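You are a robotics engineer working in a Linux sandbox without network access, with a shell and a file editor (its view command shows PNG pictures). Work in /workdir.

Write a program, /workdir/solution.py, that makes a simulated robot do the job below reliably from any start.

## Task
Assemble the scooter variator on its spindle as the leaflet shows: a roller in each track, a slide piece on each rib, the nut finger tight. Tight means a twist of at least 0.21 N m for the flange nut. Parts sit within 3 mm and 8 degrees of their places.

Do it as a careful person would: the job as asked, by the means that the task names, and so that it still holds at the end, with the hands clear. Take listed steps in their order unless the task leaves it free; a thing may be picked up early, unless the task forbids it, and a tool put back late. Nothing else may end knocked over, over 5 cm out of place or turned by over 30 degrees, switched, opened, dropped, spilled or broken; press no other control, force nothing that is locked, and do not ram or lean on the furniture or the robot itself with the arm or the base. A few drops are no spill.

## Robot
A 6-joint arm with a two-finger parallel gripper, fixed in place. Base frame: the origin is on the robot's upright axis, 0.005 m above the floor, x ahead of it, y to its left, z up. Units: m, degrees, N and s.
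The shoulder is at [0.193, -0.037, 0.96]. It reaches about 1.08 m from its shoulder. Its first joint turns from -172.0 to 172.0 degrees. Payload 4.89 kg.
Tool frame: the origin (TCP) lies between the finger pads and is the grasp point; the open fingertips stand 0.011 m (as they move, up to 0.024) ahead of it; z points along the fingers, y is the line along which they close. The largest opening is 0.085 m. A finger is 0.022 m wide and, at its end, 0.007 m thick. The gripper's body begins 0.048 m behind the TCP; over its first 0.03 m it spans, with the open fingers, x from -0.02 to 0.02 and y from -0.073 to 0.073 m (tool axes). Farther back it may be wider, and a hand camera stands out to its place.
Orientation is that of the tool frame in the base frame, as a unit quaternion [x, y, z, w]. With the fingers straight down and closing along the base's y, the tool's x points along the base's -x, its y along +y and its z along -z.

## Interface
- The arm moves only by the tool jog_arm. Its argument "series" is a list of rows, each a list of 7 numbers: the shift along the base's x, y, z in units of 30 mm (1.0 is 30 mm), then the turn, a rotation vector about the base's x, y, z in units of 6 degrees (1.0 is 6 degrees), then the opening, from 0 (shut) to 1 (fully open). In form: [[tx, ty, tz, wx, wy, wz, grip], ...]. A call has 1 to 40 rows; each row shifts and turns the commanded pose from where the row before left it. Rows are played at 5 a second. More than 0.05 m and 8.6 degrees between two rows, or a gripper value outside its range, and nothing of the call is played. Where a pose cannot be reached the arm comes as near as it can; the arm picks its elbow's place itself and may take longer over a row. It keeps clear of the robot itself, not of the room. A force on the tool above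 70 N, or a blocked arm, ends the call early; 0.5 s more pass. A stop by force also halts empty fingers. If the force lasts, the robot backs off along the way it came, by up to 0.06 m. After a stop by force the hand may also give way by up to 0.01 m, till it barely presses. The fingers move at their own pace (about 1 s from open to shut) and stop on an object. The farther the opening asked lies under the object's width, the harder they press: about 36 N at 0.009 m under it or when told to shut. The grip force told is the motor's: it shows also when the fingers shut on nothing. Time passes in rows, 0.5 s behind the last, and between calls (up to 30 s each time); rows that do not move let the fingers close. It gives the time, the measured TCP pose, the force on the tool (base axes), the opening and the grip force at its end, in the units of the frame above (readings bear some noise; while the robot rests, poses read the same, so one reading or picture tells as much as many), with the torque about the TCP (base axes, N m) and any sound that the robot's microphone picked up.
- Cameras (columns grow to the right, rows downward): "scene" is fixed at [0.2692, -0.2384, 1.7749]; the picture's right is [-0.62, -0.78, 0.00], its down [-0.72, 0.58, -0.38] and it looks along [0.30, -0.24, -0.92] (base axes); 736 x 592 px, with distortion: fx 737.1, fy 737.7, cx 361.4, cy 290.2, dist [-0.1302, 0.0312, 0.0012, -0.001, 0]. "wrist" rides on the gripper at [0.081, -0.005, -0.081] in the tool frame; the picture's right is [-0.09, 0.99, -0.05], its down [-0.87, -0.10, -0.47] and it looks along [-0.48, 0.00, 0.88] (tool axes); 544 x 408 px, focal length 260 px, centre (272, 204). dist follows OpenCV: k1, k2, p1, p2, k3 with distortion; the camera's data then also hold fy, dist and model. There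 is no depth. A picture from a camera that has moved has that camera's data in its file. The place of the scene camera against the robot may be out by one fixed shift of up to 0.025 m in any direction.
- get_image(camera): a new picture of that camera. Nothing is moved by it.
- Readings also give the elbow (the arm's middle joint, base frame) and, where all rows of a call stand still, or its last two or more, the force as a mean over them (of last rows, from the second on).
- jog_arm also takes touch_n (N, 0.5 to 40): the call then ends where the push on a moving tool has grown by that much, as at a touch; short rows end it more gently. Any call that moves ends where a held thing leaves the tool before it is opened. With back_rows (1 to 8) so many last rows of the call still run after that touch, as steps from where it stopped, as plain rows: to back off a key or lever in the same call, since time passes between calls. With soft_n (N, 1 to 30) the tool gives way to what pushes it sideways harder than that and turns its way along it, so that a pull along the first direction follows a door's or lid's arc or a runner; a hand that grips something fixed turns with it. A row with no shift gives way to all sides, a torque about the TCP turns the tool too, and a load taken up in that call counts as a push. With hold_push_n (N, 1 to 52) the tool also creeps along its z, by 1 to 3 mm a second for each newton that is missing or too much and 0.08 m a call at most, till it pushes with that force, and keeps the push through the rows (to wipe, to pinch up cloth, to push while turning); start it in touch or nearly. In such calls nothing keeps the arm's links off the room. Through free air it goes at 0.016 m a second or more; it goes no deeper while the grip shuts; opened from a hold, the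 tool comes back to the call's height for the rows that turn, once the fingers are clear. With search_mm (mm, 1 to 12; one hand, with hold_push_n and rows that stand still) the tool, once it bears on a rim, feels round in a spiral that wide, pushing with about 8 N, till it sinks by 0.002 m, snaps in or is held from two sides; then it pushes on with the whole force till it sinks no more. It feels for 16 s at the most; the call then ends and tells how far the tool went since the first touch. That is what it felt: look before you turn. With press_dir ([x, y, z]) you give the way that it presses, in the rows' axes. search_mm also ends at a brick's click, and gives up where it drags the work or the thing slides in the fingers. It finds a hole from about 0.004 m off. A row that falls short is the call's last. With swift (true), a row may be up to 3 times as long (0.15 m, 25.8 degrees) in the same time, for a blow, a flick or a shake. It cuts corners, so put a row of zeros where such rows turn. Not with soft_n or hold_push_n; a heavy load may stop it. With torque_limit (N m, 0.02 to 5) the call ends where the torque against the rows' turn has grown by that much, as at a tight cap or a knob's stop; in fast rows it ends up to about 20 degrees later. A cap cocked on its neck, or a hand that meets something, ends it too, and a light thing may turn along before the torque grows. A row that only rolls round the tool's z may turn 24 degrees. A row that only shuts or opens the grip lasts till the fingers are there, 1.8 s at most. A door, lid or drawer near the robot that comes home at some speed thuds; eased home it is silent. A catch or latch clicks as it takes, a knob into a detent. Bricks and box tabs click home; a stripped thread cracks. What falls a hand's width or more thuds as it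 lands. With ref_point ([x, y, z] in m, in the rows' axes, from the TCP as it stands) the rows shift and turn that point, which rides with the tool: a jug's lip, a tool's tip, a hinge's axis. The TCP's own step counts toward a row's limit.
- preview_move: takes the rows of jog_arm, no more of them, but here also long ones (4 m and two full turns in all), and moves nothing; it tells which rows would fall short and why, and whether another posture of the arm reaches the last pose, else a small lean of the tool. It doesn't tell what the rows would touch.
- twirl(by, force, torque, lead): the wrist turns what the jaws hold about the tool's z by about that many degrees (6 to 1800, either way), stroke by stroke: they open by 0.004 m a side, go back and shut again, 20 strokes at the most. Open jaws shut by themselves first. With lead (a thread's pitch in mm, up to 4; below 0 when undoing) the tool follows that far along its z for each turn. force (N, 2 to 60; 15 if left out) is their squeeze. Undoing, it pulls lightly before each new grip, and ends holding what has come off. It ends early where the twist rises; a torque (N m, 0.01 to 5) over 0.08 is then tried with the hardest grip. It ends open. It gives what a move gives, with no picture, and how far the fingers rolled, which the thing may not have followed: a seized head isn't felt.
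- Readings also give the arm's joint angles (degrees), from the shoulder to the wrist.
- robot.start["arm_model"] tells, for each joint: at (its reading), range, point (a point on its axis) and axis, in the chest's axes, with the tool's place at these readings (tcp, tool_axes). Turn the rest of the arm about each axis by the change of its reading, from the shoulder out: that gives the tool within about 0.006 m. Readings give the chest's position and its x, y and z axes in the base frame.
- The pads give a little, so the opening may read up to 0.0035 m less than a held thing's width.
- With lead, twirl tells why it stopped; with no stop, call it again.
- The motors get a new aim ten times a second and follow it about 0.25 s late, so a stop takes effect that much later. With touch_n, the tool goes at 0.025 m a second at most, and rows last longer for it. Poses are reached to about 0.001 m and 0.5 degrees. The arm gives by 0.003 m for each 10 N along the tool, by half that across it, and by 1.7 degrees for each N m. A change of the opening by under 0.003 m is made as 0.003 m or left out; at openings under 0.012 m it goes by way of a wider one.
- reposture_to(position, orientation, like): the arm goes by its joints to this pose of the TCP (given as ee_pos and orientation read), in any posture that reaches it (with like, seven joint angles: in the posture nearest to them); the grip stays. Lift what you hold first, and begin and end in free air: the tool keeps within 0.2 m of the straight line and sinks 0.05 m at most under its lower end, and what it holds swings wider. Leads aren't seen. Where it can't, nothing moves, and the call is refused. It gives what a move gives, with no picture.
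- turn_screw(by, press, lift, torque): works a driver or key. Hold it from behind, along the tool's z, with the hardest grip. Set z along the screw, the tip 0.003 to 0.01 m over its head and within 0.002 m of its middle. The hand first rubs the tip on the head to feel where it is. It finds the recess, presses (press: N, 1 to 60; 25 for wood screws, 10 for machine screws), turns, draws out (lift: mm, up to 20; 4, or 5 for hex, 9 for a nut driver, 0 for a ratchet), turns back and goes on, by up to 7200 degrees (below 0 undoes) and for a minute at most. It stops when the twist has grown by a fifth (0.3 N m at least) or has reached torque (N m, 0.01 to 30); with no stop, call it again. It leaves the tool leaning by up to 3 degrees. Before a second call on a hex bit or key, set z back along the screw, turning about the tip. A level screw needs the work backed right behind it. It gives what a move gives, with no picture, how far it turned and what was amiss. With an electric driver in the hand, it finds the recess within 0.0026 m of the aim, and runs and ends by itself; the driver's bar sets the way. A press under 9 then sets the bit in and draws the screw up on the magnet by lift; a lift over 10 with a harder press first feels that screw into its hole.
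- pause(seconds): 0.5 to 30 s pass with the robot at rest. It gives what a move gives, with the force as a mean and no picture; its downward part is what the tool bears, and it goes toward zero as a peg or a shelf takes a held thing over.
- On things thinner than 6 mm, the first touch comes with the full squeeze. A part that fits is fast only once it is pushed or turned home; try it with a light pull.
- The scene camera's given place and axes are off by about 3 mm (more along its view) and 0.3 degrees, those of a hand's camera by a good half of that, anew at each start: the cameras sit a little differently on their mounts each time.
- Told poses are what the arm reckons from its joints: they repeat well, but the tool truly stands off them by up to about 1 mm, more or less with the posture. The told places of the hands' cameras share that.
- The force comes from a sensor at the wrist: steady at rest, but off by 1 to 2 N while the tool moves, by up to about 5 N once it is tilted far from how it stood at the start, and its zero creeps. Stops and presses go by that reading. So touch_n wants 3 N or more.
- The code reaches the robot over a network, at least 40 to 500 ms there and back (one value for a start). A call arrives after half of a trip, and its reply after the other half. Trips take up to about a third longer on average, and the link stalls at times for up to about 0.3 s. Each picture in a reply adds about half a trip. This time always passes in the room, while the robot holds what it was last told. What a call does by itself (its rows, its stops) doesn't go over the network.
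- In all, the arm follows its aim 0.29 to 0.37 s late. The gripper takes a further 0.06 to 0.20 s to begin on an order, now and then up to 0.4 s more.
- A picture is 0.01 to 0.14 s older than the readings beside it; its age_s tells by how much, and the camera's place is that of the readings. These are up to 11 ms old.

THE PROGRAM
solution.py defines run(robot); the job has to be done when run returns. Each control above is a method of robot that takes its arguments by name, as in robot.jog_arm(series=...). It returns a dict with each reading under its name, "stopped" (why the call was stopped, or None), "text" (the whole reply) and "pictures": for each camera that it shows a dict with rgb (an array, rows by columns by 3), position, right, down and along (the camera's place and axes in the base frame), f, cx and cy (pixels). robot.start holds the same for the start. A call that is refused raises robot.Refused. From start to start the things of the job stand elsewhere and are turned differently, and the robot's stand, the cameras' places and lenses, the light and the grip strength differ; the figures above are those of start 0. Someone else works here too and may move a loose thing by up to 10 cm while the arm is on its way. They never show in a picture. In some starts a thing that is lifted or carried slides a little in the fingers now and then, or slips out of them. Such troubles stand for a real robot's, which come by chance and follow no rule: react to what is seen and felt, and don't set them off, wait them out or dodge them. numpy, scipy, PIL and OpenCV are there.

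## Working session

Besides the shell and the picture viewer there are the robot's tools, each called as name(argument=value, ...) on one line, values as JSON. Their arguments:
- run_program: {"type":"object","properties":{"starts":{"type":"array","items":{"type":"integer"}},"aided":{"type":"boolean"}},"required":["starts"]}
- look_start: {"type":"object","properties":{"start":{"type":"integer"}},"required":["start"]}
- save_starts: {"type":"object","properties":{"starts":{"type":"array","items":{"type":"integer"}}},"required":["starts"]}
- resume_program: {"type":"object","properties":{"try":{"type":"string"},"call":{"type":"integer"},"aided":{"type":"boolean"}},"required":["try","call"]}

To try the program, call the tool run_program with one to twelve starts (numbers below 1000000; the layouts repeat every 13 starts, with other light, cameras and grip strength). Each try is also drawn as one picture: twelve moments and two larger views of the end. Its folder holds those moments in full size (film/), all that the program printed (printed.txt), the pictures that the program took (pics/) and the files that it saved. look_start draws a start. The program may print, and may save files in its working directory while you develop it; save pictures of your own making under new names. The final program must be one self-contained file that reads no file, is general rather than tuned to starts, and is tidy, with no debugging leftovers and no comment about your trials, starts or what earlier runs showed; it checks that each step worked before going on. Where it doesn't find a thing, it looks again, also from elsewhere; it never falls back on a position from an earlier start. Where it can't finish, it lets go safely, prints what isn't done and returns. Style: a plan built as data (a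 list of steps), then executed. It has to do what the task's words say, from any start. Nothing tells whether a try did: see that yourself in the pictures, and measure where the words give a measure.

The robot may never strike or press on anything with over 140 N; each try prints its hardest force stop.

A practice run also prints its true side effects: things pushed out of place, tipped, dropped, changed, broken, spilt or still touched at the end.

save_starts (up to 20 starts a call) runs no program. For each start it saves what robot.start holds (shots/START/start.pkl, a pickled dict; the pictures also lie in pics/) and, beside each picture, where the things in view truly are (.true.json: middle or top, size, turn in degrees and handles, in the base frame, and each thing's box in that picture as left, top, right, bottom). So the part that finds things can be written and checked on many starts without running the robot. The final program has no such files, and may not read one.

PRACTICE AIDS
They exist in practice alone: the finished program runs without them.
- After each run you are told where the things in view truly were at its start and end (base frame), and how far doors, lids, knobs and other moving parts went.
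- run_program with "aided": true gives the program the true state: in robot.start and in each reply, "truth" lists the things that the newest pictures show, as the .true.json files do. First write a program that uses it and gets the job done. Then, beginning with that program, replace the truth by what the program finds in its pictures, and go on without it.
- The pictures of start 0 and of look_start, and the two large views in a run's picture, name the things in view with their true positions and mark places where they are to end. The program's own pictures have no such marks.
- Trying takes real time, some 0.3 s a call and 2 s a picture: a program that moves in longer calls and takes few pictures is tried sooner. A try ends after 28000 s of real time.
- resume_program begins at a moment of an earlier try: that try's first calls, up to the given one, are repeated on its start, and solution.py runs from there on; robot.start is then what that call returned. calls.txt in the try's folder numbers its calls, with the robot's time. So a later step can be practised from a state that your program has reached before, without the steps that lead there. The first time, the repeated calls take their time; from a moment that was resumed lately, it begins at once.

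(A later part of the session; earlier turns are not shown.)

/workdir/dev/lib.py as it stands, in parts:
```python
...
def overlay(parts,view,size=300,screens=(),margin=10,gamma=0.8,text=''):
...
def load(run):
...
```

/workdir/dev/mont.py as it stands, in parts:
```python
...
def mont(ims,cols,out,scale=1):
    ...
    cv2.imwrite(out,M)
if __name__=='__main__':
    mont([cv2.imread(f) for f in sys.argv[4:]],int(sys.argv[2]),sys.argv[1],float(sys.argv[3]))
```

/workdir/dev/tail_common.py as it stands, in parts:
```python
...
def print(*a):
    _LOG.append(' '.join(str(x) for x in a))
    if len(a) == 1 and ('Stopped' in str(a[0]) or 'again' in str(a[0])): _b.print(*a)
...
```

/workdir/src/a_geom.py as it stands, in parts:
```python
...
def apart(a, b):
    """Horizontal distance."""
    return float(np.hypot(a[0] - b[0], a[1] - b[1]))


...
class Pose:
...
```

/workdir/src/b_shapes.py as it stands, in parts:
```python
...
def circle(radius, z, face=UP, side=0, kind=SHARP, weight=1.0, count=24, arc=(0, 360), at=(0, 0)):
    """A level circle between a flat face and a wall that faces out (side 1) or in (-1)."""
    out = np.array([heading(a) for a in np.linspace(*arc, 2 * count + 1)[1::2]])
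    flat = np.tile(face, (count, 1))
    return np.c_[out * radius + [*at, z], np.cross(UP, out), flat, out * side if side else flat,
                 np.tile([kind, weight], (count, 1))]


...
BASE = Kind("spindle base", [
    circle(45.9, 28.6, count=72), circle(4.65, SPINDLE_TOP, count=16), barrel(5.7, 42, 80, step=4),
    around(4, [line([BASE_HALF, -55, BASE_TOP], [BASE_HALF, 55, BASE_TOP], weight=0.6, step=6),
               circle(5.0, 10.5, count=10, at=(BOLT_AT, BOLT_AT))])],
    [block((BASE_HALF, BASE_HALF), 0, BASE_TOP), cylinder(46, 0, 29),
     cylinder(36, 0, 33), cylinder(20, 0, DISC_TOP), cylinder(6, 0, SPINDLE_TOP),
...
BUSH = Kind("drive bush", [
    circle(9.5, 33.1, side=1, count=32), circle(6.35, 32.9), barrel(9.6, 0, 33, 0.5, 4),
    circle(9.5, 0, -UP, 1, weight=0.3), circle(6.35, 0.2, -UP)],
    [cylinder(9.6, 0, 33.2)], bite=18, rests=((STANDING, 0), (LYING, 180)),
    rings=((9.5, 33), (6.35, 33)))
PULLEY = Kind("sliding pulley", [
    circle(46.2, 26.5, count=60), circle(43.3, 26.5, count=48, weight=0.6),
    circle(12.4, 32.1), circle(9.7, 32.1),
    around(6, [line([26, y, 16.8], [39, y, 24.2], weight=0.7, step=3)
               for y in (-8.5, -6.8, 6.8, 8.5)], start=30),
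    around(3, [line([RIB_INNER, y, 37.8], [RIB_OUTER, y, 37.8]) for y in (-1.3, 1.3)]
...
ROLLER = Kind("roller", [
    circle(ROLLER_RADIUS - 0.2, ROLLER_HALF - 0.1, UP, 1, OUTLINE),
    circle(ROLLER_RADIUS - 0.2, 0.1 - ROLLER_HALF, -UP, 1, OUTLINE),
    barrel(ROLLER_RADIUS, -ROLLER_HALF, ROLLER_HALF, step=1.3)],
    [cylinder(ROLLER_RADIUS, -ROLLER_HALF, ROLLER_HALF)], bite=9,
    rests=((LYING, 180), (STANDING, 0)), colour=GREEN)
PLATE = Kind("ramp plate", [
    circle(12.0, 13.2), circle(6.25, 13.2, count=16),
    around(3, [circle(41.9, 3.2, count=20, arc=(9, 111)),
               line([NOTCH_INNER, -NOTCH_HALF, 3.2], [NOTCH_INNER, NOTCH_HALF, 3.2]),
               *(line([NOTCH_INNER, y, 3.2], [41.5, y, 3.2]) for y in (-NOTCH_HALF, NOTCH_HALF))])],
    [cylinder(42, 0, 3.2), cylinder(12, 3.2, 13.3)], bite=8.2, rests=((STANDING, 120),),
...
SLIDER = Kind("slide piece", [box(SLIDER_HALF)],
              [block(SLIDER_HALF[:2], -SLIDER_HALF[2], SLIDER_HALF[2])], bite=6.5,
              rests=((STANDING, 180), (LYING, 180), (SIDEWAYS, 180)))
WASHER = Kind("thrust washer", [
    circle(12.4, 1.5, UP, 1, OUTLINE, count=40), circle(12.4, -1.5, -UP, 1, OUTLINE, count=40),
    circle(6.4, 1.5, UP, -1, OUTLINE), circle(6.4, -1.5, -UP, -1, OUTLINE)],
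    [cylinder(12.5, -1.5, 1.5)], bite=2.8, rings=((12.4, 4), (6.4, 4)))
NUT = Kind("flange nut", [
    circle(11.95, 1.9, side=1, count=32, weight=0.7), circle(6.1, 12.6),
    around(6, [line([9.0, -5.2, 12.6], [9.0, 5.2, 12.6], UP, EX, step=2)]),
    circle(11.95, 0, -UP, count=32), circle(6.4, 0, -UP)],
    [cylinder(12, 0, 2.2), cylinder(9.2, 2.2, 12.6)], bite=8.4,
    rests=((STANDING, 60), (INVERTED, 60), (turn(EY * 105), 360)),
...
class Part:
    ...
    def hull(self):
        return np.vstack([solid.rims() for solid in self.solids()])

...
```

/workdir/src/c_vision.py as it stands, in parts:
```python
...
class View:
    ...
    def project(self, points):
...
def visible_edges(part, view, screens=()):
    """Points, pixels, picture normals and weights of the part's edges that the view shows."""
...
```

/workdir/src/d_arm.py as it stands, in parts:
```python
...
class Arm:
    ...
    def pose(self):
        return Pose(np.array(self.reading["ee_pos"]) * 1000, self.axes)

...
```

```bash
cd /workdir && cut -c1-900 runs/009_start1/log.txt
```

```text
base [744.74 183.79 746.82] scale 0.9724 q 0.88 dz -0.56 spindle top [ 0.16 -0.09 -0.01] tilt 0.14
stock [] 14 of 14
table touch [  45. -105.    0.] 0.3518309742525876
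inspect drive bush [10, 11] q 0.77 moved [ 0.43  0.09 -0.35] foot -0.4 lean 0.2 tilt 0
pick drive bush final True lean [-0. -0.  0.] roll 3 open 26.5 tips 14.9
  left 0.8 width 18.4 force 70.4 view 12 q 0.67 before [ 0.01 -0.19 23.35] after [-0.05  0.3  23.35] dyaw -0.0
  in hand 13 [-0.2  -0.14  0.32] [ 0.   -0.05 -0.05] q 0.70 0.67 open 18.4
  over [ 0.6  -0.42 58.64] roll -4 lean [0.11 0.41 0.  ]
  press left -0.06 [ 0.4  -0.12 -0.06] [0.9, 0.2, 0.5] [-0.01, 0.1, 0.01] stopped in row 22: the force o
  confirm [14, 15] q 0.65 [ 0.08 -0.32 -0.37] [ 0.64 -0.79  0.28] on spindle [ 0.23  0.74 37.56] t 96.1
inspect sliding pulley [16, 17] q 0.70 moved [-0.13  0.2   0.45] foot -0.0 lean 0.6 tilt 1
pick sliding pulley final True lean [-0. -0.  0.] roll 1 open 32.1 tips 20.1
  left -0.5 width 25.9 force 71.1 view 18 q 0.43 before [ 0.52  0.01 23.35] after [ 0.36  0.04 23.35] dyaw 0.6
  in hand 19 [0.37 0.11 0.73] [ 0.01  1.01 -0.83] q 0.49 0.59 open 25.9
  over [ 0.04  0.11 59.24] roll 16 lean [0.14 0.08 0.  ]
  press left 3.44 [-0.16  0.31  3.44] [1.0, 0.1, 0.9] [-0.01, 0.17, 0.0] stopped in row 21: the force o
  search [0.74 1.51 3.54] None clock: 139.4
ee_pos: [0.7459, 0.1853, 0.8286]
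orientation: [-0.166, 0.986, -0.001, 0.0]
ft_force: [-2.3, 0.8, 8.1]
mean force: [0.61, -0.42, 6.34]
wrist_torque: [0.04, 0.04, 0.01]
opening: 0.0259
grasp_force: 70.3
joint angles: [4.3, 39.7, 0.0, 83.8, 123.5, 90.1, -14.8]
elbow: [0.3299, 0.027, 1.2871
  press left 3.54 [0.94 1.31 3.54] [1.5, 0.0, 0.8] [-0.04, 0.12, 0.0] stopped in row 3: the force on
  search [-1.26 -0.39  3.44] stopped in row 3: it sank and bears again, or is held from two sides; the commanded pose is now the measured one clock: 145.4
ee_pos: [0.7439, 0.1834, 0.8285]
orientation: [-0.177, 0.984, 0.0, 0.002]
ft_force: [2.2, -0.1, -2.2]
mean force: [-0.34, -0.81, 5.98]
wrist_torque: [0.12, 0.09, 0.0]
opening: 0.0259
grasp_force: 71.0
joint angles: [4.1, 39.3, 0.0, 84.6, 124.1, 89.9, -16.3]
elbow: [0.3281, 0.026, 1.2889
  press left 3.44 [-1.26 -0.39  3.44] [0.8, -0.8, 0.1] [0.09, 0.15, 0.0] stopped in row 3: the force on
  search [0.84 1.81 3.54] stopped in row 3: it sank and bears again, or is held from two sides; the commanded pose is now the measured one clock: 161.4
ee_pos: [0.746, 0.1856, 0.8286]
orientation: [-0.159, 0.987, -0.003, 0.0]
ft_force: [-0.6, -0.5, 1.7]
mean force: [0.6, -0.19, 6.2]
wrist_torque: [-0.06, -0.03, 0.01]
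opening: 0.0259
grasp_force: 70.6
joint angles: [4.3, 39.6, 0.0, 84.0, 123.7, 90.2, -14.0]
elbow: [0.3301, 0.028, 1.2872
  press left 3.44 [0.74 1.61 3.44] [-0.5, -0.8, 1.1] [0.03, -0.05, 0.0] stopped in row 3: the force on
  search [-0.86 -0.99  3.54] stopped in row 3: it sank and bears again, or is held from two sides; the commanded pose is now the measured one clock: 168.2
ee_pos: [0.7443, 0.1828, 0.8286]
orientation: [-0.167, 0.986, 0.003, 0.004]
ft_force: [0.7, 0.3, -1.9]
mean force: [-0.84, -1.19, 6.32]
wrist_torque: [0.06, -0.06, -0.01]
opening: 0.0259
grasp_force: 71.1
joint angles: [3.9, 39.2, 0.0, 84.8, 124.4, 89.6, -15.2]
elbow: [0.327, 0.0249, 1.
  confirm [20, 21] q 0.72 [-0.34  0.27 -1.99] [ 0.03 -0.94  1.54] on spindle [ 0.59 -0.49 39.04] t 175.6
     sliding pulley [0.02 0.   0.03] 0.01 q 0.74
inspect roller [22, 23] q 0.90 moved [0.45 0.03 0.02] foot -0.3 lean 3.1 tilt 93
pick roller final True lean [0. 0. 0.] roll 59 open 20.1 tips 6.0
  left -0.6 width 11.9 force 71.0 view 24 q 0.77 before [-0.3   0.41 22.61] after [-0.28 -0.   22.61] dyaw 0.0
  in hand 25 [-0.86 -0.    0.66] [ 0.   -1.12  0.04] q 0.77 0.70 open 11.9
  over [ 0.04 -0.   21.9 ] roll 17 lean [-0. -0.  0.]
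  roller left 8.35 [ 0.04 -0.1  12.9 ] stopped in row 6: the force on
  confirm [26, 27] q 0.79 [ 0.11  1.5  -1.02] [0.03 2.01 1.45] on spindle [-12.54  18.57  56.74] t 205.1
     sliding pulley [ 0.19  0.28 -0.04] 0.05 q 0.42
inspect roller [28, 29] q 0.89 moved [ 1.   -1.02 -0.59] foot 0.4 lean 0.2 tilt 90
pick roller final True lean [-0. -0.  0.] roll 67 open 20.1 tips 6.4
  left 0.1 width 11.9 force 70.8 view 30 q 0.74 before [ 0.02 -0.25 22.74] after [ 0.56 -0.   22.74] dyaw 0.1
  in hand 31 [-0.87  0.    0.76] [-0.   -0.51 -0.07] q 0.75 0.49 open 11.9
  over [-0.07 -0.16 22.01] roll 18 lean [-0. -0.  0.]
  roller left 7.99 [ 0.23 -0.26 12.41] stopped in row 7: the force on
  confirm [32, 33] q 0.41 [ 1.08  2.35 -1.  ] [-0.96 -0.36 -0.8 ] on spindle [  9.55 -19.57  56.66] t 239.3
     sliding pulley [0.08 0.7  0.05] -1.36 q 0.51
inspect roller [34, 35, 36, 37] q 0.82 moved [-0.02  0.53  0.25] foot -0.3 lean 0.7 tilt 89
pick roller final True lean [-0.  0.  0.] roll -5 open 20.1 tips 5.8
  left 0.9 width 11.9 force 70.6 view 38 q 0.74 before [ 0.02  0.07 23.5 ] after [-0.55 -0.   23.5 ] dyaw -0.4
  in hand 39 [-0.36  0.    0.34] [ 0.  -1.1 -0.3] q 0.76 0.69 open 11.9
  over [ 0.15  0.19 23.  ] roll -43 lean [ 0. -0.  0.]
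  roller left 8.24 [-0.15  0.29 11.9 ] stopped in row 7: the force on
  confirm [40, 41] q 0.34 [-1.73 -0.96 -0.9 ] [ 0.61 -0.27  1.77] on spindle [12.48 17.32 56.9 ] t 282.9
     sliding pulley [ 0.29 -0.84  0.11] -1.67 q 0.55
inspect roller [42, 43] q 0.89 moved [ 0.38  0.13 -0.58] foot 0.2 lean 0.4 tilt 90
pick roller final True lean [ 0. -0.  0.] roll -41 open 20.1 tips 6.3
  left 0.1 width 11.9 force 71.0 view 44 q 0.76 before [ 0.71 -0.72 22.71] after [ 0.95  0.   22.72] dyaw -0.1
  in hand 45 [0.38 0.   0.2 ] [ 0.    0.75 -0.02] q 0.77 0.55 open 11.9
  over [-0.15  0.19 22.18] roll -47 lean [ 0. -0.  0.]
  roller left 7.33 [-0.15 -0.01 11.78] stopped in row 8: the force on
  confirm [46, 47] q 0.38 [ 0.01 -1.07 -1.03] [-1.68  1.5   2.19] on spindle [-10.56 -19.45  56.77] t 320.3
     sliding pulley [-0.38  0.58  0.06] 0.18 q 0.65
inspect roller [48, 49] q 0.90 moved [-0.03  0.05 -0.69] foot -0.0 lean 1.2 tilt 91
pick roller final True lean [0. 0. 0.] roll 20 open 20.1 tips 6.1
  left 0.5 width 11.9 force 70.9 view 50 q 0.73 before [ 0.02 -0.28 23.17] after [ 0.2  -0.   23.17] dyaw 0.6
  in hand 51 [-0.15  0.    0.03] [ 0.   -0.08  0.39] q 0.73 0.79 open 11.9
  over [-0.16 -0.05 22.86] roll 73 lean [ 0. -0.  0.]
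  roller left 7.97 [-0.46 -0.15 11.96] stopped in row 8: the force on
  confirm [52, 53] q 0.82 [ 0.13  0.42 -0.82] [-1.45 -0.46  0.26] on spindle [-23.28   0.01  57.09] t 352.3
     sliding pulley [ 0.5   0.73 -0.06] -0.10 q 0.70
inspect roller [54, 55] q 0.90 moved [ 0.25  0.56 -0.48] foot 0.0 lean 1.3 tilt 89
pick roller final True lean [-0.  0.  0.] roll -9 open 20.1 tips 6.2
  left -0.0 width 11.9 force 70.5 view 56 q 0.76 before [ 0.38  0.13 22.64] after [ 0.23  0.   22.64] dyaw 0.5
  in hand 57 [-0.06 -0.   -0.2 ] [0.   0.33 0.09] q 0.77 0.76 open 11.9
  over [ 0.09 -0.04 22.45] roll 76 lean [ 0. -0.  0.]
  roller left 8.23 [-0.11  0.06 12.75] stopped in row 7: the force on
  confirm [58, 59] q 0.39 [2.1  0.08 0.29] [ 0.13  0.88 -3.32] on spindle [21.47  0.91 58.21] t 384.3
     sliding pulley [ 0.71 -0.71  0.03] 1.11 q 0.61
inspect ramp plate [60, 61, 62] q 0.89 moved [0.24 0.23 0.08] foot -0.2 lean 0.0 tilt 0
pick ramp plate final True lean [-0.  0.  0.] roll -1 open 31.1 tips 5.3
  left -0.8 width 24.1 force 70.5 view 63 q 0.79 before [ 0.32  0.14 21.87] after [ 0.22  0.21 21.87] dyaw -0.1
  in hand 64 [0.01 0.05 0.17] [ 0.   -0.29 -0.13] q 0.80 0.78 open 24.1
  over [-0.01  0.03 27.25] roll -14 lean [ 0.55 -0.03  0.  ]
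  press left 0.85 [0.29 0.03 0.85] [0.7, -0.2, 0.7] [0.06, 0.05, 0.0] stopped in row 12: the force o
  confirm [65, 66] q 0.83 [ 0.12 -0.18 -0.77] [ 0.11 -0.91  0.13] on spindle [ 0.17  0.5  70.73] t 423.0
     sliding pulley [ 0.68 -0.45 -0.01] 1.29 q 0.74
     ramp plate [0. 0. 0.] 0.00 q 0.82
inspect slide piece [67, 68] q 0.88 moved [ 0.09 -0.18 -0.57] foot 9.6 lean 2.2 tilt 2
  slot [ 0.   -0.01  0.09  0.5 ] [67, 68]
pick slide piece final True lean [-0. -0.  0.] roll 38 open 17.3 tips 19.3
  left -0.2 width 9.4 force 70.9 view 69 q 0.46 before [-0.23  0.11 25.41] after [-0.17 -0.   25.41] dyaw 0.2
  in hand 70 [ 0.03 -0.   -0.16] [ 0.02 -4.67  0.29] q 0.50 0.69 open 9.4
  over [ 0.49  0.07 11.92] roll -14 lean [0.04 0.26 0.  ]
  press left 4.22 [ 0.79 -0.03  4.22] [0.7, 0.0, 1.2] [-0.01, 0.06, 0.0] stopped in row 5: the force on
  search [-2.21 -0.03 -2.18] stopped in row 3: it sank and bears again, or is held from two sides; the commanded pose is now the measured one clock: 457.8
ee_pos: [0.7086, 0.1893, 0.844]
orientation: [0.079, 0.997, 0.001, -0.001]
ft_force: [0.0, -0.9, 1.5]
mean force: [0.03, -0.06, 6.68]
wrist_torque: [0.11, -0.06, 0.0]
opening: 0.0094
grasp_force: 70.7
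joint angles: [4.8, 34.5, 0.0, 90.4, 124.8, 89.8, 13.8]
elbow: [0.299, 0.027, 1.3101]

  press left -2.08 [-2.31 -0.03 -2.08] [0.6, -1.0, 1.1] [0.11, -0.05, 0.0] stopped in row 2: the force on
  confirm [71, 72] q 0.79 [ 2.37 -0.2   0.38] [-0.01  1.94 -1.  ] on spindle [  0.13 -35.33  74.22] t 466.1
     sliding pulley [ 0.56  0.23 -0.03] -1.43 q 0.71
     ramp plate [0.06 0.18 0.12] 0.67 q 0.78
inspect slide piece [73, 74] q 0.91 moved [ 0.57 -0.03 -0.82] foot -0.9 lean 2.1 tilt 2
  slot [ 0.47  0.11 -0.01  0.  ] [73, 74]
pick slide piece final True lean [-0. -0.  0.] roll -6 open 17.3 tips 8.9
  left -0.3 width 9.4 force 71.6 view 75 q 0.43 before [-0.14  0.15 25.36] after [-0.48 -0.   25.36] dyaw -0.2
  in hand 76 [-0.14  0.   -0.01] [-0.01 -1.3  -0.29] q 0.50 0.65 open 9.4
  over [ 0.14  0.35 12.11] roll 108 lean [0.05 0.02 0.  ]
  press left -0.89 [ 0.54  0.05 -0.89] [-0.6, -0.5, 1.1] [0.13, -0.09, 0.01] stopped in row 7: the force on
  confirm [77, 78] q 0.68 [-0.05 -0.29 -0.45] [-3.72  0.12  0.9 ] on spindle [31.65 19.52 74.7 ] t 504.0
     sliding pulley [-0.94  0.27  0.09] 0.25 q 0.78
     ramp plate [-0.21 -0.25  0.12] 0.29 q 0.80
inspect slide piece [79, 80] q 0.93 moved [-0.04  0.04 -0.06] foot -0.1 lean 0.8 tilt 1
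  slot [ 0.   -0.01 -0.    0.  ] [79, 80]
  slot [ 0.56  0.13 -0.    0.01] [79, 80, 81]
pick slide piece final True lean [-0. -0.  0.] roll 38 open 17.3 tips 9.4
  left -0.0 width 9.4 force 70.8 view 82 q 0.51 before [ 0.51  0.49 25.74] after [ 0.9  -0.   25.74] dyaw 0.5
  in hand 83 [-0.15 -0.    0.09] [ 0.01 -0.44  0.31] q 0.59 0.60 open 9.4
  over [ 0.1   0.56 11.63] roll 44 lean [ 0.27 -0.23  0.  ]
  press left -0.37 [ 0.7   0.26 -0.37] [0.3, -1.3, 1.4] [0.07, 0.1, 0.0] stopped in row 6: the force on
  confirm [84, 85] q 0.76 [0.08 0.39 0.06] [ 2.37 -1.57  0.34] on spindle [-32.18  19.53  75.81] t 551.2
     sliding pulley [ 0.13 -0.21 -0.01] -0.00 q 0.75
     ramp plate [0.19 0.41 0.02] -0.78 q 0.73
inspect thrust washer [86, 87] q 0.75 moved [ 0.34 -0.01 -0.49] foot 10.3 lean 10.2 tilt 10
pick thrust washer final True lean [ -1. -10.   0.] roll 10 open 32.3 tips 11.3
  left 0.4 width 23.0 force 70.6 view 88 q 0.64 before [ 0.16  0.06 23.34] after [-0.09  0.06 23.38] dyaw -0.2
  in hand 89 [-0.14  0.04  0.26] [ 0.   -1.24  0.03] q 0.64 0.80 open 23.0
  over [ 0.14 -0.02 14.17] roll 6 lean [-0.21 -0.11  0.  ]
  press left 0.67 [0.14 0.08 0.67] [0.5, 0.1, 1.1] [-0.03, 0.05, 0.01] stopped in row 7: the force on
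  confirm [90, 91] q 0.70 [-0.15  0.13 -0.73] [ 0.85  2.45 -0.06] on spindle [-0.2  -0.08 85.84] t 583.6
     sliding pulley [0.11 0.   0.02] -0.78 q 0.73
     ramp plate [ 0.04 -0.11  0.02] -0.06 q 0.78
inspect flange nut [92, 93] q 0.83 moved [ 0.18 -0.24  0.02] foot -0.9 lean 0.5 tilt 0
pick flange nut final True lean [-0.  0.  0.] roll -25 open 25.7 tips 3.6
  left -0.1 width 17.6 force 70.6 view 94 q 0.77 before [-0.47 -0.04 21.8 ] after [-0.48  0.13 21.8 ] dyaw -0.5
  in hand 95 [-0.22  0.09  0.1 ] [-0.   -0.53 -0.31] q 0.78 0.76 open 17.6
  over [ 0.32 -0.04 10.67] roll -4 lean [ 0.08 -0.05  0.  ]
  nut way 8.27 left 6.38 [0.3, -0.3, 0.3]
  twirl [0.82 0.46 4.97] None clock: 685.3
ee_pos: [0.7452, 0.184, 0.8646]
orientation: [0.964, 0.266, -0.004, 0.002]
ft_force: [0.0, 0.2, 0.2]
mean force: [-0.09, 0.27, 0.18]
wrist_torque: [-0.04, -0.01, -0.01]
opening: 0.0263
grasp_force: 0.0
joint angles: [4.2, 37.1, 0.0, 82.1, 118.9, 90.3, 153.5]
elbow: [0.315, 0.026, 1.2989]
chest position: [-0.0001, 0.0001, 0.9601]
chest axes: [[1.0, 0.0, 0.0], [0.0, 1.0, 0.0], [0.0, 0.0, 1.0]]
fingers rolled: 1050.0
strokes: 7
  twirl [1.02 0.26 3.27] None clock: 750.6
ee_pos: [0.7454, 0.1838, 0.8629]
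orientation: [0.962, 0.274, -0.001, -0.001]
ft_force: [-0.5, -0.3, -0.2]
mean force: [-0.54, -0.53, -0.05]
wrist_torque: [0.03, -0.06, 0.0]
opening: 0.0277
grasp_force: 0.0
joint angles: [4.1, 37.1, 0.0, 82.5, 119.5, 90.0, 152.3]
elbow: [0.315, 0.0249, 1.299]
chest position: [-0.0001, 0.0001, 0.9601]
chest axes: [[1.0, 0.0, 0.0], [0.0, 1.0, 0.0], [0.0, 0.0, 1.0]]
fingers rolled: 900.0
strokes: 6
  twirl [1.02 0.06 3.07] the twist at the wrist rose to the torque asked for clock: 776.1
ee_pos: [0.7454, 0.1836, 0.8627]
orientation: [0.286, 0.958, -0.002, -0.001]
ft_force: [-0.5, 0.3, -0.4]
mean force: [-0.42, 0.33, -0.32]
wrist_torque: [-0.05, -0.08, 0.0]
opening: 0.0263
grasp_force: 0.1
joint angles: [4.2, 37.1, 0.0, 82.5, 119.5, 90.1, 37.4]
elbow: [0.3149, 0.0261, 1.299]
chest position: [-0.0001, 0.0001, 0.9601]
chest axes: [[1.0, 0.0, 0.0], [0.0, 1.0, 0.0], [0.0, 0.0, 1.0]]
fingers rolled: 103.0
strokes: 3
stopped: the twist at the wrist rose to the torque asked for
  confirm [99, 100] q 0.76 [ 0.17  0.09 -0.25] [-1.62  0.94 25.26] on spindle [ 0.09  0.13 87.05] t 782.9
     sliding pulley [ 0.24 -0.06  0.01] -1.95 q 0.74
     ramp plate [ 0.22  0.05 -0.02] 0.37 q 0.80
real 608 s, cpu 33 s
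```

View /workdir/runs/009_start1/film.png

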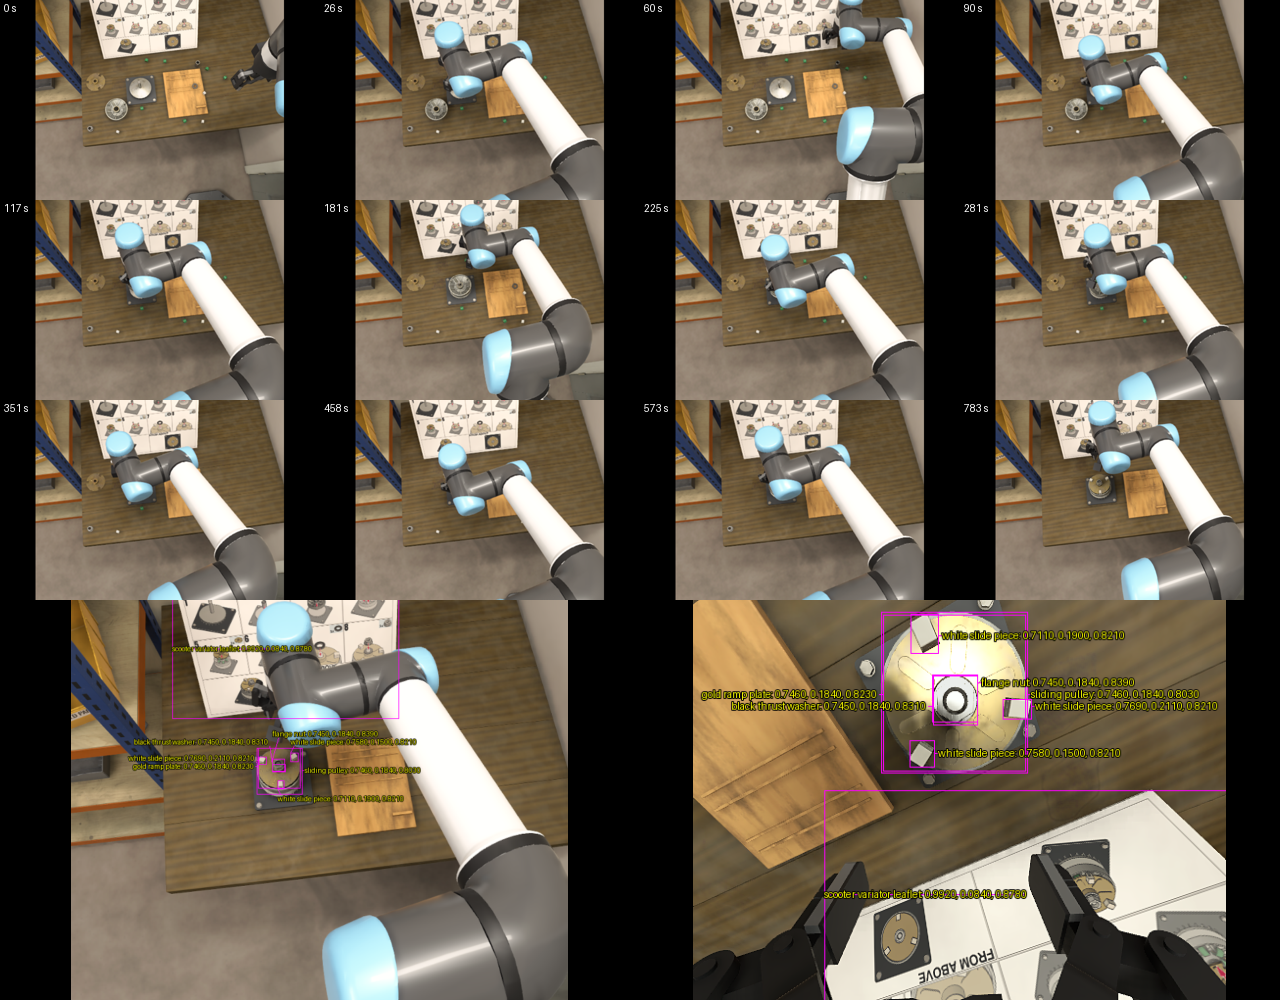

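```bash
cd /workdir && cat > dev/marks.py <<'E'
from lib import *
KINDS={k.name:k for k in (BUSH,PULLEY,ROLLER,PLATE,SLIDER,WASHER,NUT,BASE)}
def marks(d): return [(m[0],Part(KINDS[m[1]],Pose(m[2],m[3]),m[4],m[5]),m[6]) for m in d['marks']]
if __name__=='__main__':
    d=load(sys.argv[1]); want=[]
    for a in sys.argv[2:]:
        a=a.split('-'); want+=range(int(a[0]),int(a[-1])+1)
    ims=[]
    for i in want:
        ms=[m for m in marks(d) if i in m[2]]
        if ms:
            tag,p,_=ms[0]; ims.append(overlay(p,d['views'][i],320,margin=8 if p.kind.large else 30,text=f'{i} {tag} {p.quality:.2f}'))
        else: ims.append(cv2.putText(cv2.resize(d['views'][i].rgb[...,::-1],(320,240)),str(i),(3,14),0,0.45,(0,255,255),1))
    mont(ims,min(5,len(ims)),'v/a.png')
E
python dev/marks.py 009_start1 12 13 18-21 24-27 31-33 69 70 71 72 88 89 95
```

```text
(no output)
```

View /workdir/v/a.png

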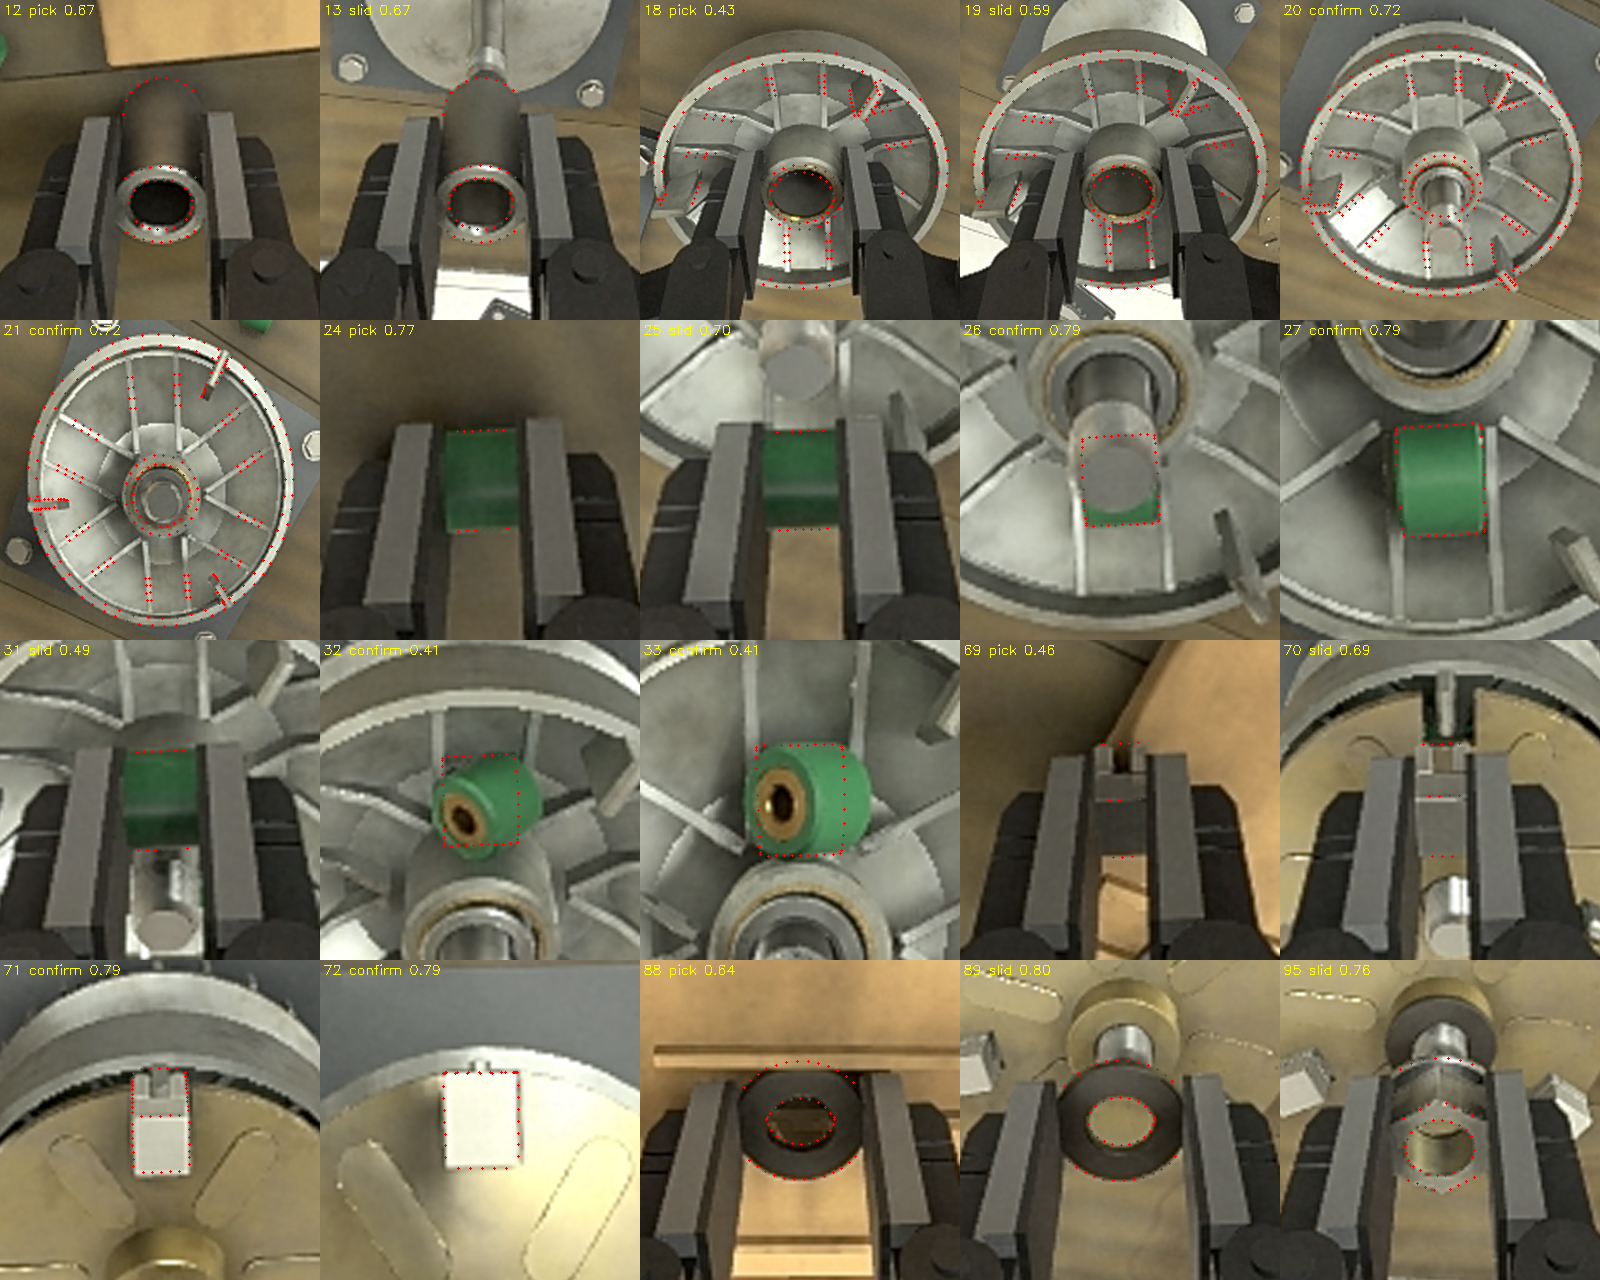

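```bash
cd /workdir && cat > dev/t1.py <<'E'
from lib import *
d=load('009_start1')
for v in d['views']:
    if v.index in (14,16,18,19,20,21,22,27,28,34,42,48,54,60,64,65,66,67,72,100):
        print(v.index,v.tool.p.round(1),[(x['name'][-6:],(np.array(x['foot_top_z'])*1000).tolist(),x.get('tilt')) for x in v.truth or [] if apart(np.array(x['centre'])*1000,d['base'].pose.p)<45 or 'pulley' in x['name']])
print([x for x in d['truth'] if 'pulley' in x['name'] or 'plate' in x['name']])
E
python dev/t1.py; cat dev/meas.py | head -50
```

```text
14 [749.  177.1 852.4] [('e bush', [785.0, 817.0], 0), ('pulley', [747.0, 785.0], 0)]
16 [765.6 314.9 850.3] [('e bush', [785.0, 817.0], 0), ('pulley', [747.0, 785.0], 0)]
18 [685.9 298.8 789.5] [('e bush', [785.0, 817.0], 0), ('pulley', [747.0, 785.0], 0)]
19 [745.1 183.6 893.6] [('e bush', [785.0, 817.0], 0), ('pulley', [849.0, 887.0], 0)]
20 [732.3 172.2 889.5] [('e bush', [785.0, 817.0], 0), ('pulley', [785.0, 822.0], 0)]
21 [822.3 204.1 889.8] [('e bush', [785.0, 817.0], 0), ('pulley', [785.0, 822.0], 0)]
22 [889.5 149.  842.6] [('e bush', [785.0, 817.0], 0), ('pulley', [785.0, 822.0], 0)]
27 [841.5 216.3 846.5] [('e bush', [785.0, 817.0], 0), ('pulley', [785.0, 822.0], 0), ('roller', [796.0, 810.0], 0)]
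28 [817.5 -58.9 798.9] [('e bush', [785.0, 817.0], 0), ('pulley', [785.0, 822.0], 0), ('roller', [796.0, 810.0], 0)]
34 [872.   39.  797.6] [('e bush', [785.0, 817.0], 0), ('pulley', [785.0, 822.0], 0), ('roller', [796.0, 810.0], 0), ('roller', [794.0, 815.0], 80)]
42 [ 725.  -249.6  798.6] [('e bush', [785.0, 817.0], 0), ('pulley', [785.0, 822.0], 0), ('roller', [796.0, 811.0], 0), ('roller', [794.0, 815.0], 80), ('roller', [794.0, 816.0], 74)]
48 [647.7  59.  799.5] [('e bush', [785.0, 817.0], 0), ('pulley', [785.0, 822.0], 0), ('roller', [796.0, 811.0], 1), ('roller', [794.0, 815.0], 96), ('roller', [794.0, 815.0], 80), ('roller', [794.0, 815.0], 77)]
54 [746.7 192.5 844.1] [('e bush', [785.0, 817.0], 0), ('pulley', [785.0, 822.0], 0), ('roller', [794.0, 812.0], 13), ('roller', [795.0, 814.0], 96), ('roller', [794.0, 812.0], 75), ('roller', [794.0, 815.0], 80), ('roller', [794.0, 815.0], 78)]
60 [808.6 345.8 822.8] [('e bush', [785.0, 817.0], 0), ('pulley', [785.0, 822.0], 0), ('roller', [794.0, 812.0], 14), ('roller', [794.0, 816.0], 79), ('roller', [795.0, 814.0], 96), ('roller', [794.0, 812.0], 77), ('roller', [794.0, 815.0], 80), ('roller', [794.0, 815.0], 79)]
64 [744.1 183.5 880.4] [('e bush', [785.0, 817.0], 0), ('pulley', [785.0, 822.0], 0), ('roller', [794.0, 812.0], 14), ('roller', [794.0, 816.0], 79), ('roller', [795.0, 814.0], 96), ('roller', [794.0, 812.0], 77), ('roller', [794.0, 815.0], 80), ('roller', [794.0, 815.0], 79), (' plate', [853.0, 866.0], 0)]
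65 [737.9 177.9 891.8] [('e bush', [785.0, 817.0], 0), ('pulley', [785.0, 822.0], 0), ('roller', [794.0, 812.0], 14), ('roller', [794.0, 816.0], 79), ('roller', [795.0, 814.0], 96), ('roller', [794.0, 812.0], 77), ('roller', [794.0, 815.0], 80), ('roller', [794.0, 815.0], 79), (' plate', [817.0, 830.0], 0)]
66 [824.2 163.9 892.1] [('e bush', [785.0, 817.0], 0), ('pulley', [785.0, 822.0], 0), ('roller', [794.0, 812.0], 14), ('roller', [794.0, 816.0], 79), ('roller', [795.0, 814.0], 96), ('roller', [794.0, 812.0], 77), ('roller', [794.0, 815.0], 80), ('roller', [794.0, 815.0], 79), (' plate', [817.0, 830.0], 0)]
67 [731.5 -40.6 810.3] [('e bush', [785.0, 817.0], 0), ('pulley', [785.0, 822.0], 0), ('roller', [794.0, 812.0], 14), ('roller', [794.0, 816.0], 79), ('roller', [795.0, 814.0], 96), ('roller', [794.0, 812.0], 77), ('roller', [794.0, 815.0], 80), ('roller', [794.0, 815.0], 79), (' plate', [817.0, 830.0], 0)]
72 [787.7 170.5 862.8] [('e bush', [785.0, 817.0], 0), ('pulley', [785.0, 822.0], 0), ('roller', [796.0, 810.0], 0), ('roller', [794.0, 815.0], 84), ('roller', [794.0, 815.0], 98), ('roller', [794.0, 812.0], 77), ('roller', [795.0, 814.0], 84), ('roller', [794.0, 815.0], 79), (' plate', [817.0, 830.0], 0), (' piece', [813.0, 829.0], 0)]
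100 [809.3 133.6 880.1] [('e bush', [784.0, 817.0], 0), ('pulley', [785.0, 822.0], 0), ('roller', [795.0, 812.0], 10), ('roller', [794.0, 815.0], 83), ('roller', [794.0, 815.0], 99), ('roller', [794.0, 812.0], 75), ('roller', [795.0, 814.0], 83), ('roller', [794.0, 815.0], 79), (' plate', [817.0, 830.0], 0), (' piece', [813.0, 829.0], 0), (' piece', [813.0, 829.0], 0), (' piece', [813.0, 829.0], 0), ('washer', [830.0, 833.0], 0), ('ge nut', [833.0, 845.0], 0)]
[{'name': 'sliding pulley', 'centre': [0.686, 0.299, 0.766], 'size': [0.089, 0.089, 0.037], 'yaw': 136.0, 'tilt': 0, 'foot_top_z': [0.747, 0.785]}, {'name': 'gold ramp plate', 'centre': [0.835, 0.359, 0.754], 'size': [0.081, 0.081, 0.013], 'yaw': 45.0, 'tilt': 0, 'foot_top_z': [0.747, 0.76]}]
import cv2,pickle,numpy as np,sys
from scipy.spatial.transform import Rotation as Rot
from scipy.optimize import least_squares
np.set_printoptions(suppress=True,linewidth=150)
sys.path.insert(0,'/workdir')
from dev.mont import mont
X=np.array([-2.2,-0.65,-1.8,2.7,-0.4,2.2])
class V:
    def __init__(s,d):
        p=d['pictures']['wrist']; C=Rot.from_matrix(np.array([p['right'],p['down'],p['along']])).as_matrix()
        O=0.3*p['position']+0.7*(d['arm']['ee_pos']+np.array([6.23,-42.73,-102.87])@C*1e-3)
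        s.o=(O+X[:3]@C*1e-3)*1e3; s.C=Rot.from_rotvec(X[3:]*1e-3).as_matrix()@C; s.f=p['f']+.6; s.c=np.array([271.45,204.05])
        s.rgb=p['rgb']; s.I=cv2.GaussianBlur(p['rgb'].astype(np.float32),(0,0),0.6); s.tag=d['tag']
    def prj(s,P):
        d=(P-s.o)@s.C.T; return d[...,:2]/d[...,2:]*s.f+s.c
A=[V(d) for d in pickle.load(open('runs/004_start3/shots.pkl','rb'))]
B=[V(d) for d in pickle.load(open('runs/005_start3/shots.pkl','rb'))]
def circ(r,z,a0=0,a1=360,n=48):
    a=np.radians(np.linspace(a0,a1,n,endpoint=False)); return np.c_[r*np.cos(a),r*np.sin(a),a*0+z,-np.sin(a),np.cos(a),a*0]
def line(a,b,n=8):
    a=np.array(a,float);b=np.array(b,float); t=np.linspace(.12,.88,n)[:,None]; return np.c_[a+(b-a)*t,np.tile((b-a)/np.linalg.norm(b-a),(n,1))]
def rot(E,a):
    R=Rot.from_euler('z',a,degrees=True).as_matrix(); return np.c_[E[:,:3]@R.T,E[:,3:]@R.T]
def fit(model,par,views,fixed=(),spans=(4,3,2,1.5,1.5),out=None,half=60,zoom=3,cols=4):
    keys=[k for k in par if k not in fixed]; par=dict(par)
    def world(p,v):
        az=np.degrees(np.arctan2(v.o[1]-par['y'],v.o[0]-par['x']))-par['yaw']
        E=rot(np.vstack(model(type('P',(),p),az)),p['yaw']); return E[:,:3]+[p['x'],p['y'],p['z']],E[:,3:]
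    for sp in spans:
        obs=[]
        for v in views:
            P,T=world(par,v); u=v.prj(P); t=v.prj(P+T*.1)-u; t/=np.linalg.norm(t,axis=1)[:,None]; n=np.c_[-t[:,1],t[:,0]]
            k=np.arange(-sp-.5,sp+.51,.125); q=(u[:,None]+n[:,None]*k[:,None]).astype(np.float32)
            I=cv2.remap(v.I,q[...,0],q[...,1],cv2.INTER_CUBIC); g=np.linalg.norm(I[:,8:]-I[:,:-8],axis=2); j=g.argmax(1); w=np.minimum(g.max(1)/12,1)*(j>0)*(j<g.shape[1]-1)
            obs.append((u+n*k[4:-4][j][:,None],n,w))
        x0=np.array([par[k] for k in keys],float)
        def r(x):
            p={**par,**dict(zip(keys,x))}
            return np.concatenate([((v.prj(world(p,v)[0])-o[0])*o[1]).sum(1)*o[2] for v,o in zip(views,obs)]+[(x-x0)*.1])
        s=least_squares(r,x0,loss='cauchy',f_scale=sp/4); par.update(zip(keys,s.x))
    print({k:round(float(v),2) for k,v in par.items()})
    ims=[]
    for v in views:
        u=v.prj(world(par,v)[0]); c=(u.min(0)+u.max(0))/2; h=max(np.ptp(u,axis=0))/2+8; z=half*zoom/h
        im=cv2.warpAffine(v.rgb[...,::-1],np.array([[z,0,(h-c[0])*z],[0,z,(h-c[1])*z]]),(2*half*zoom,)*2,flags=cv2.INTER_CUBIC)
        im=(255*(im/255)**0.7).astype(np.uint8)
        for q in (u-c+h)*z: cv2.circle(im,(int(round(q[0])),int(round(q[1]))),1,(0,0,255),-1)
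        ims.append(im)
    if out: mont(ims,cols,out)
    return par,ims
```

```bash
cd /workdir && cat > dev/t1.py <<'E'
from marks import *
d=load('009_start1')
ims=[]
for i in (17,19,21,22):
    ms=[m for m in marks(d) if m[1].kind is PULLEY and min(m[2])<=i]
    p=ms[-1][1]; v=d['views'][i if i!=22 else 27]
    u=v.project(p.hull()); c=(u.min(0)+u.max(0))/2; h=max(np.ptp(u,axis=0))/2+2; size=760; z=size/2/h
    im=cv2.warpAffine(np.ascontiguousarray(v.rgb[...,::-1]),np.array([[z,0,(h-c[0])*z],[0,z,(h-c[1])*z]]),(size,size),flags=cv2.INTER_CUBIC)
    for q in (visible_edges(p,v)[1]-c+h)*z: cv2.circle(im,(int(round(q[0])),int(round(q[1]))),1,(0,0,255),-1)
    ims.append(im)
mont(ims,2,'v/a.png')
E
python dev/t1.py
```

```text
(no output)
```

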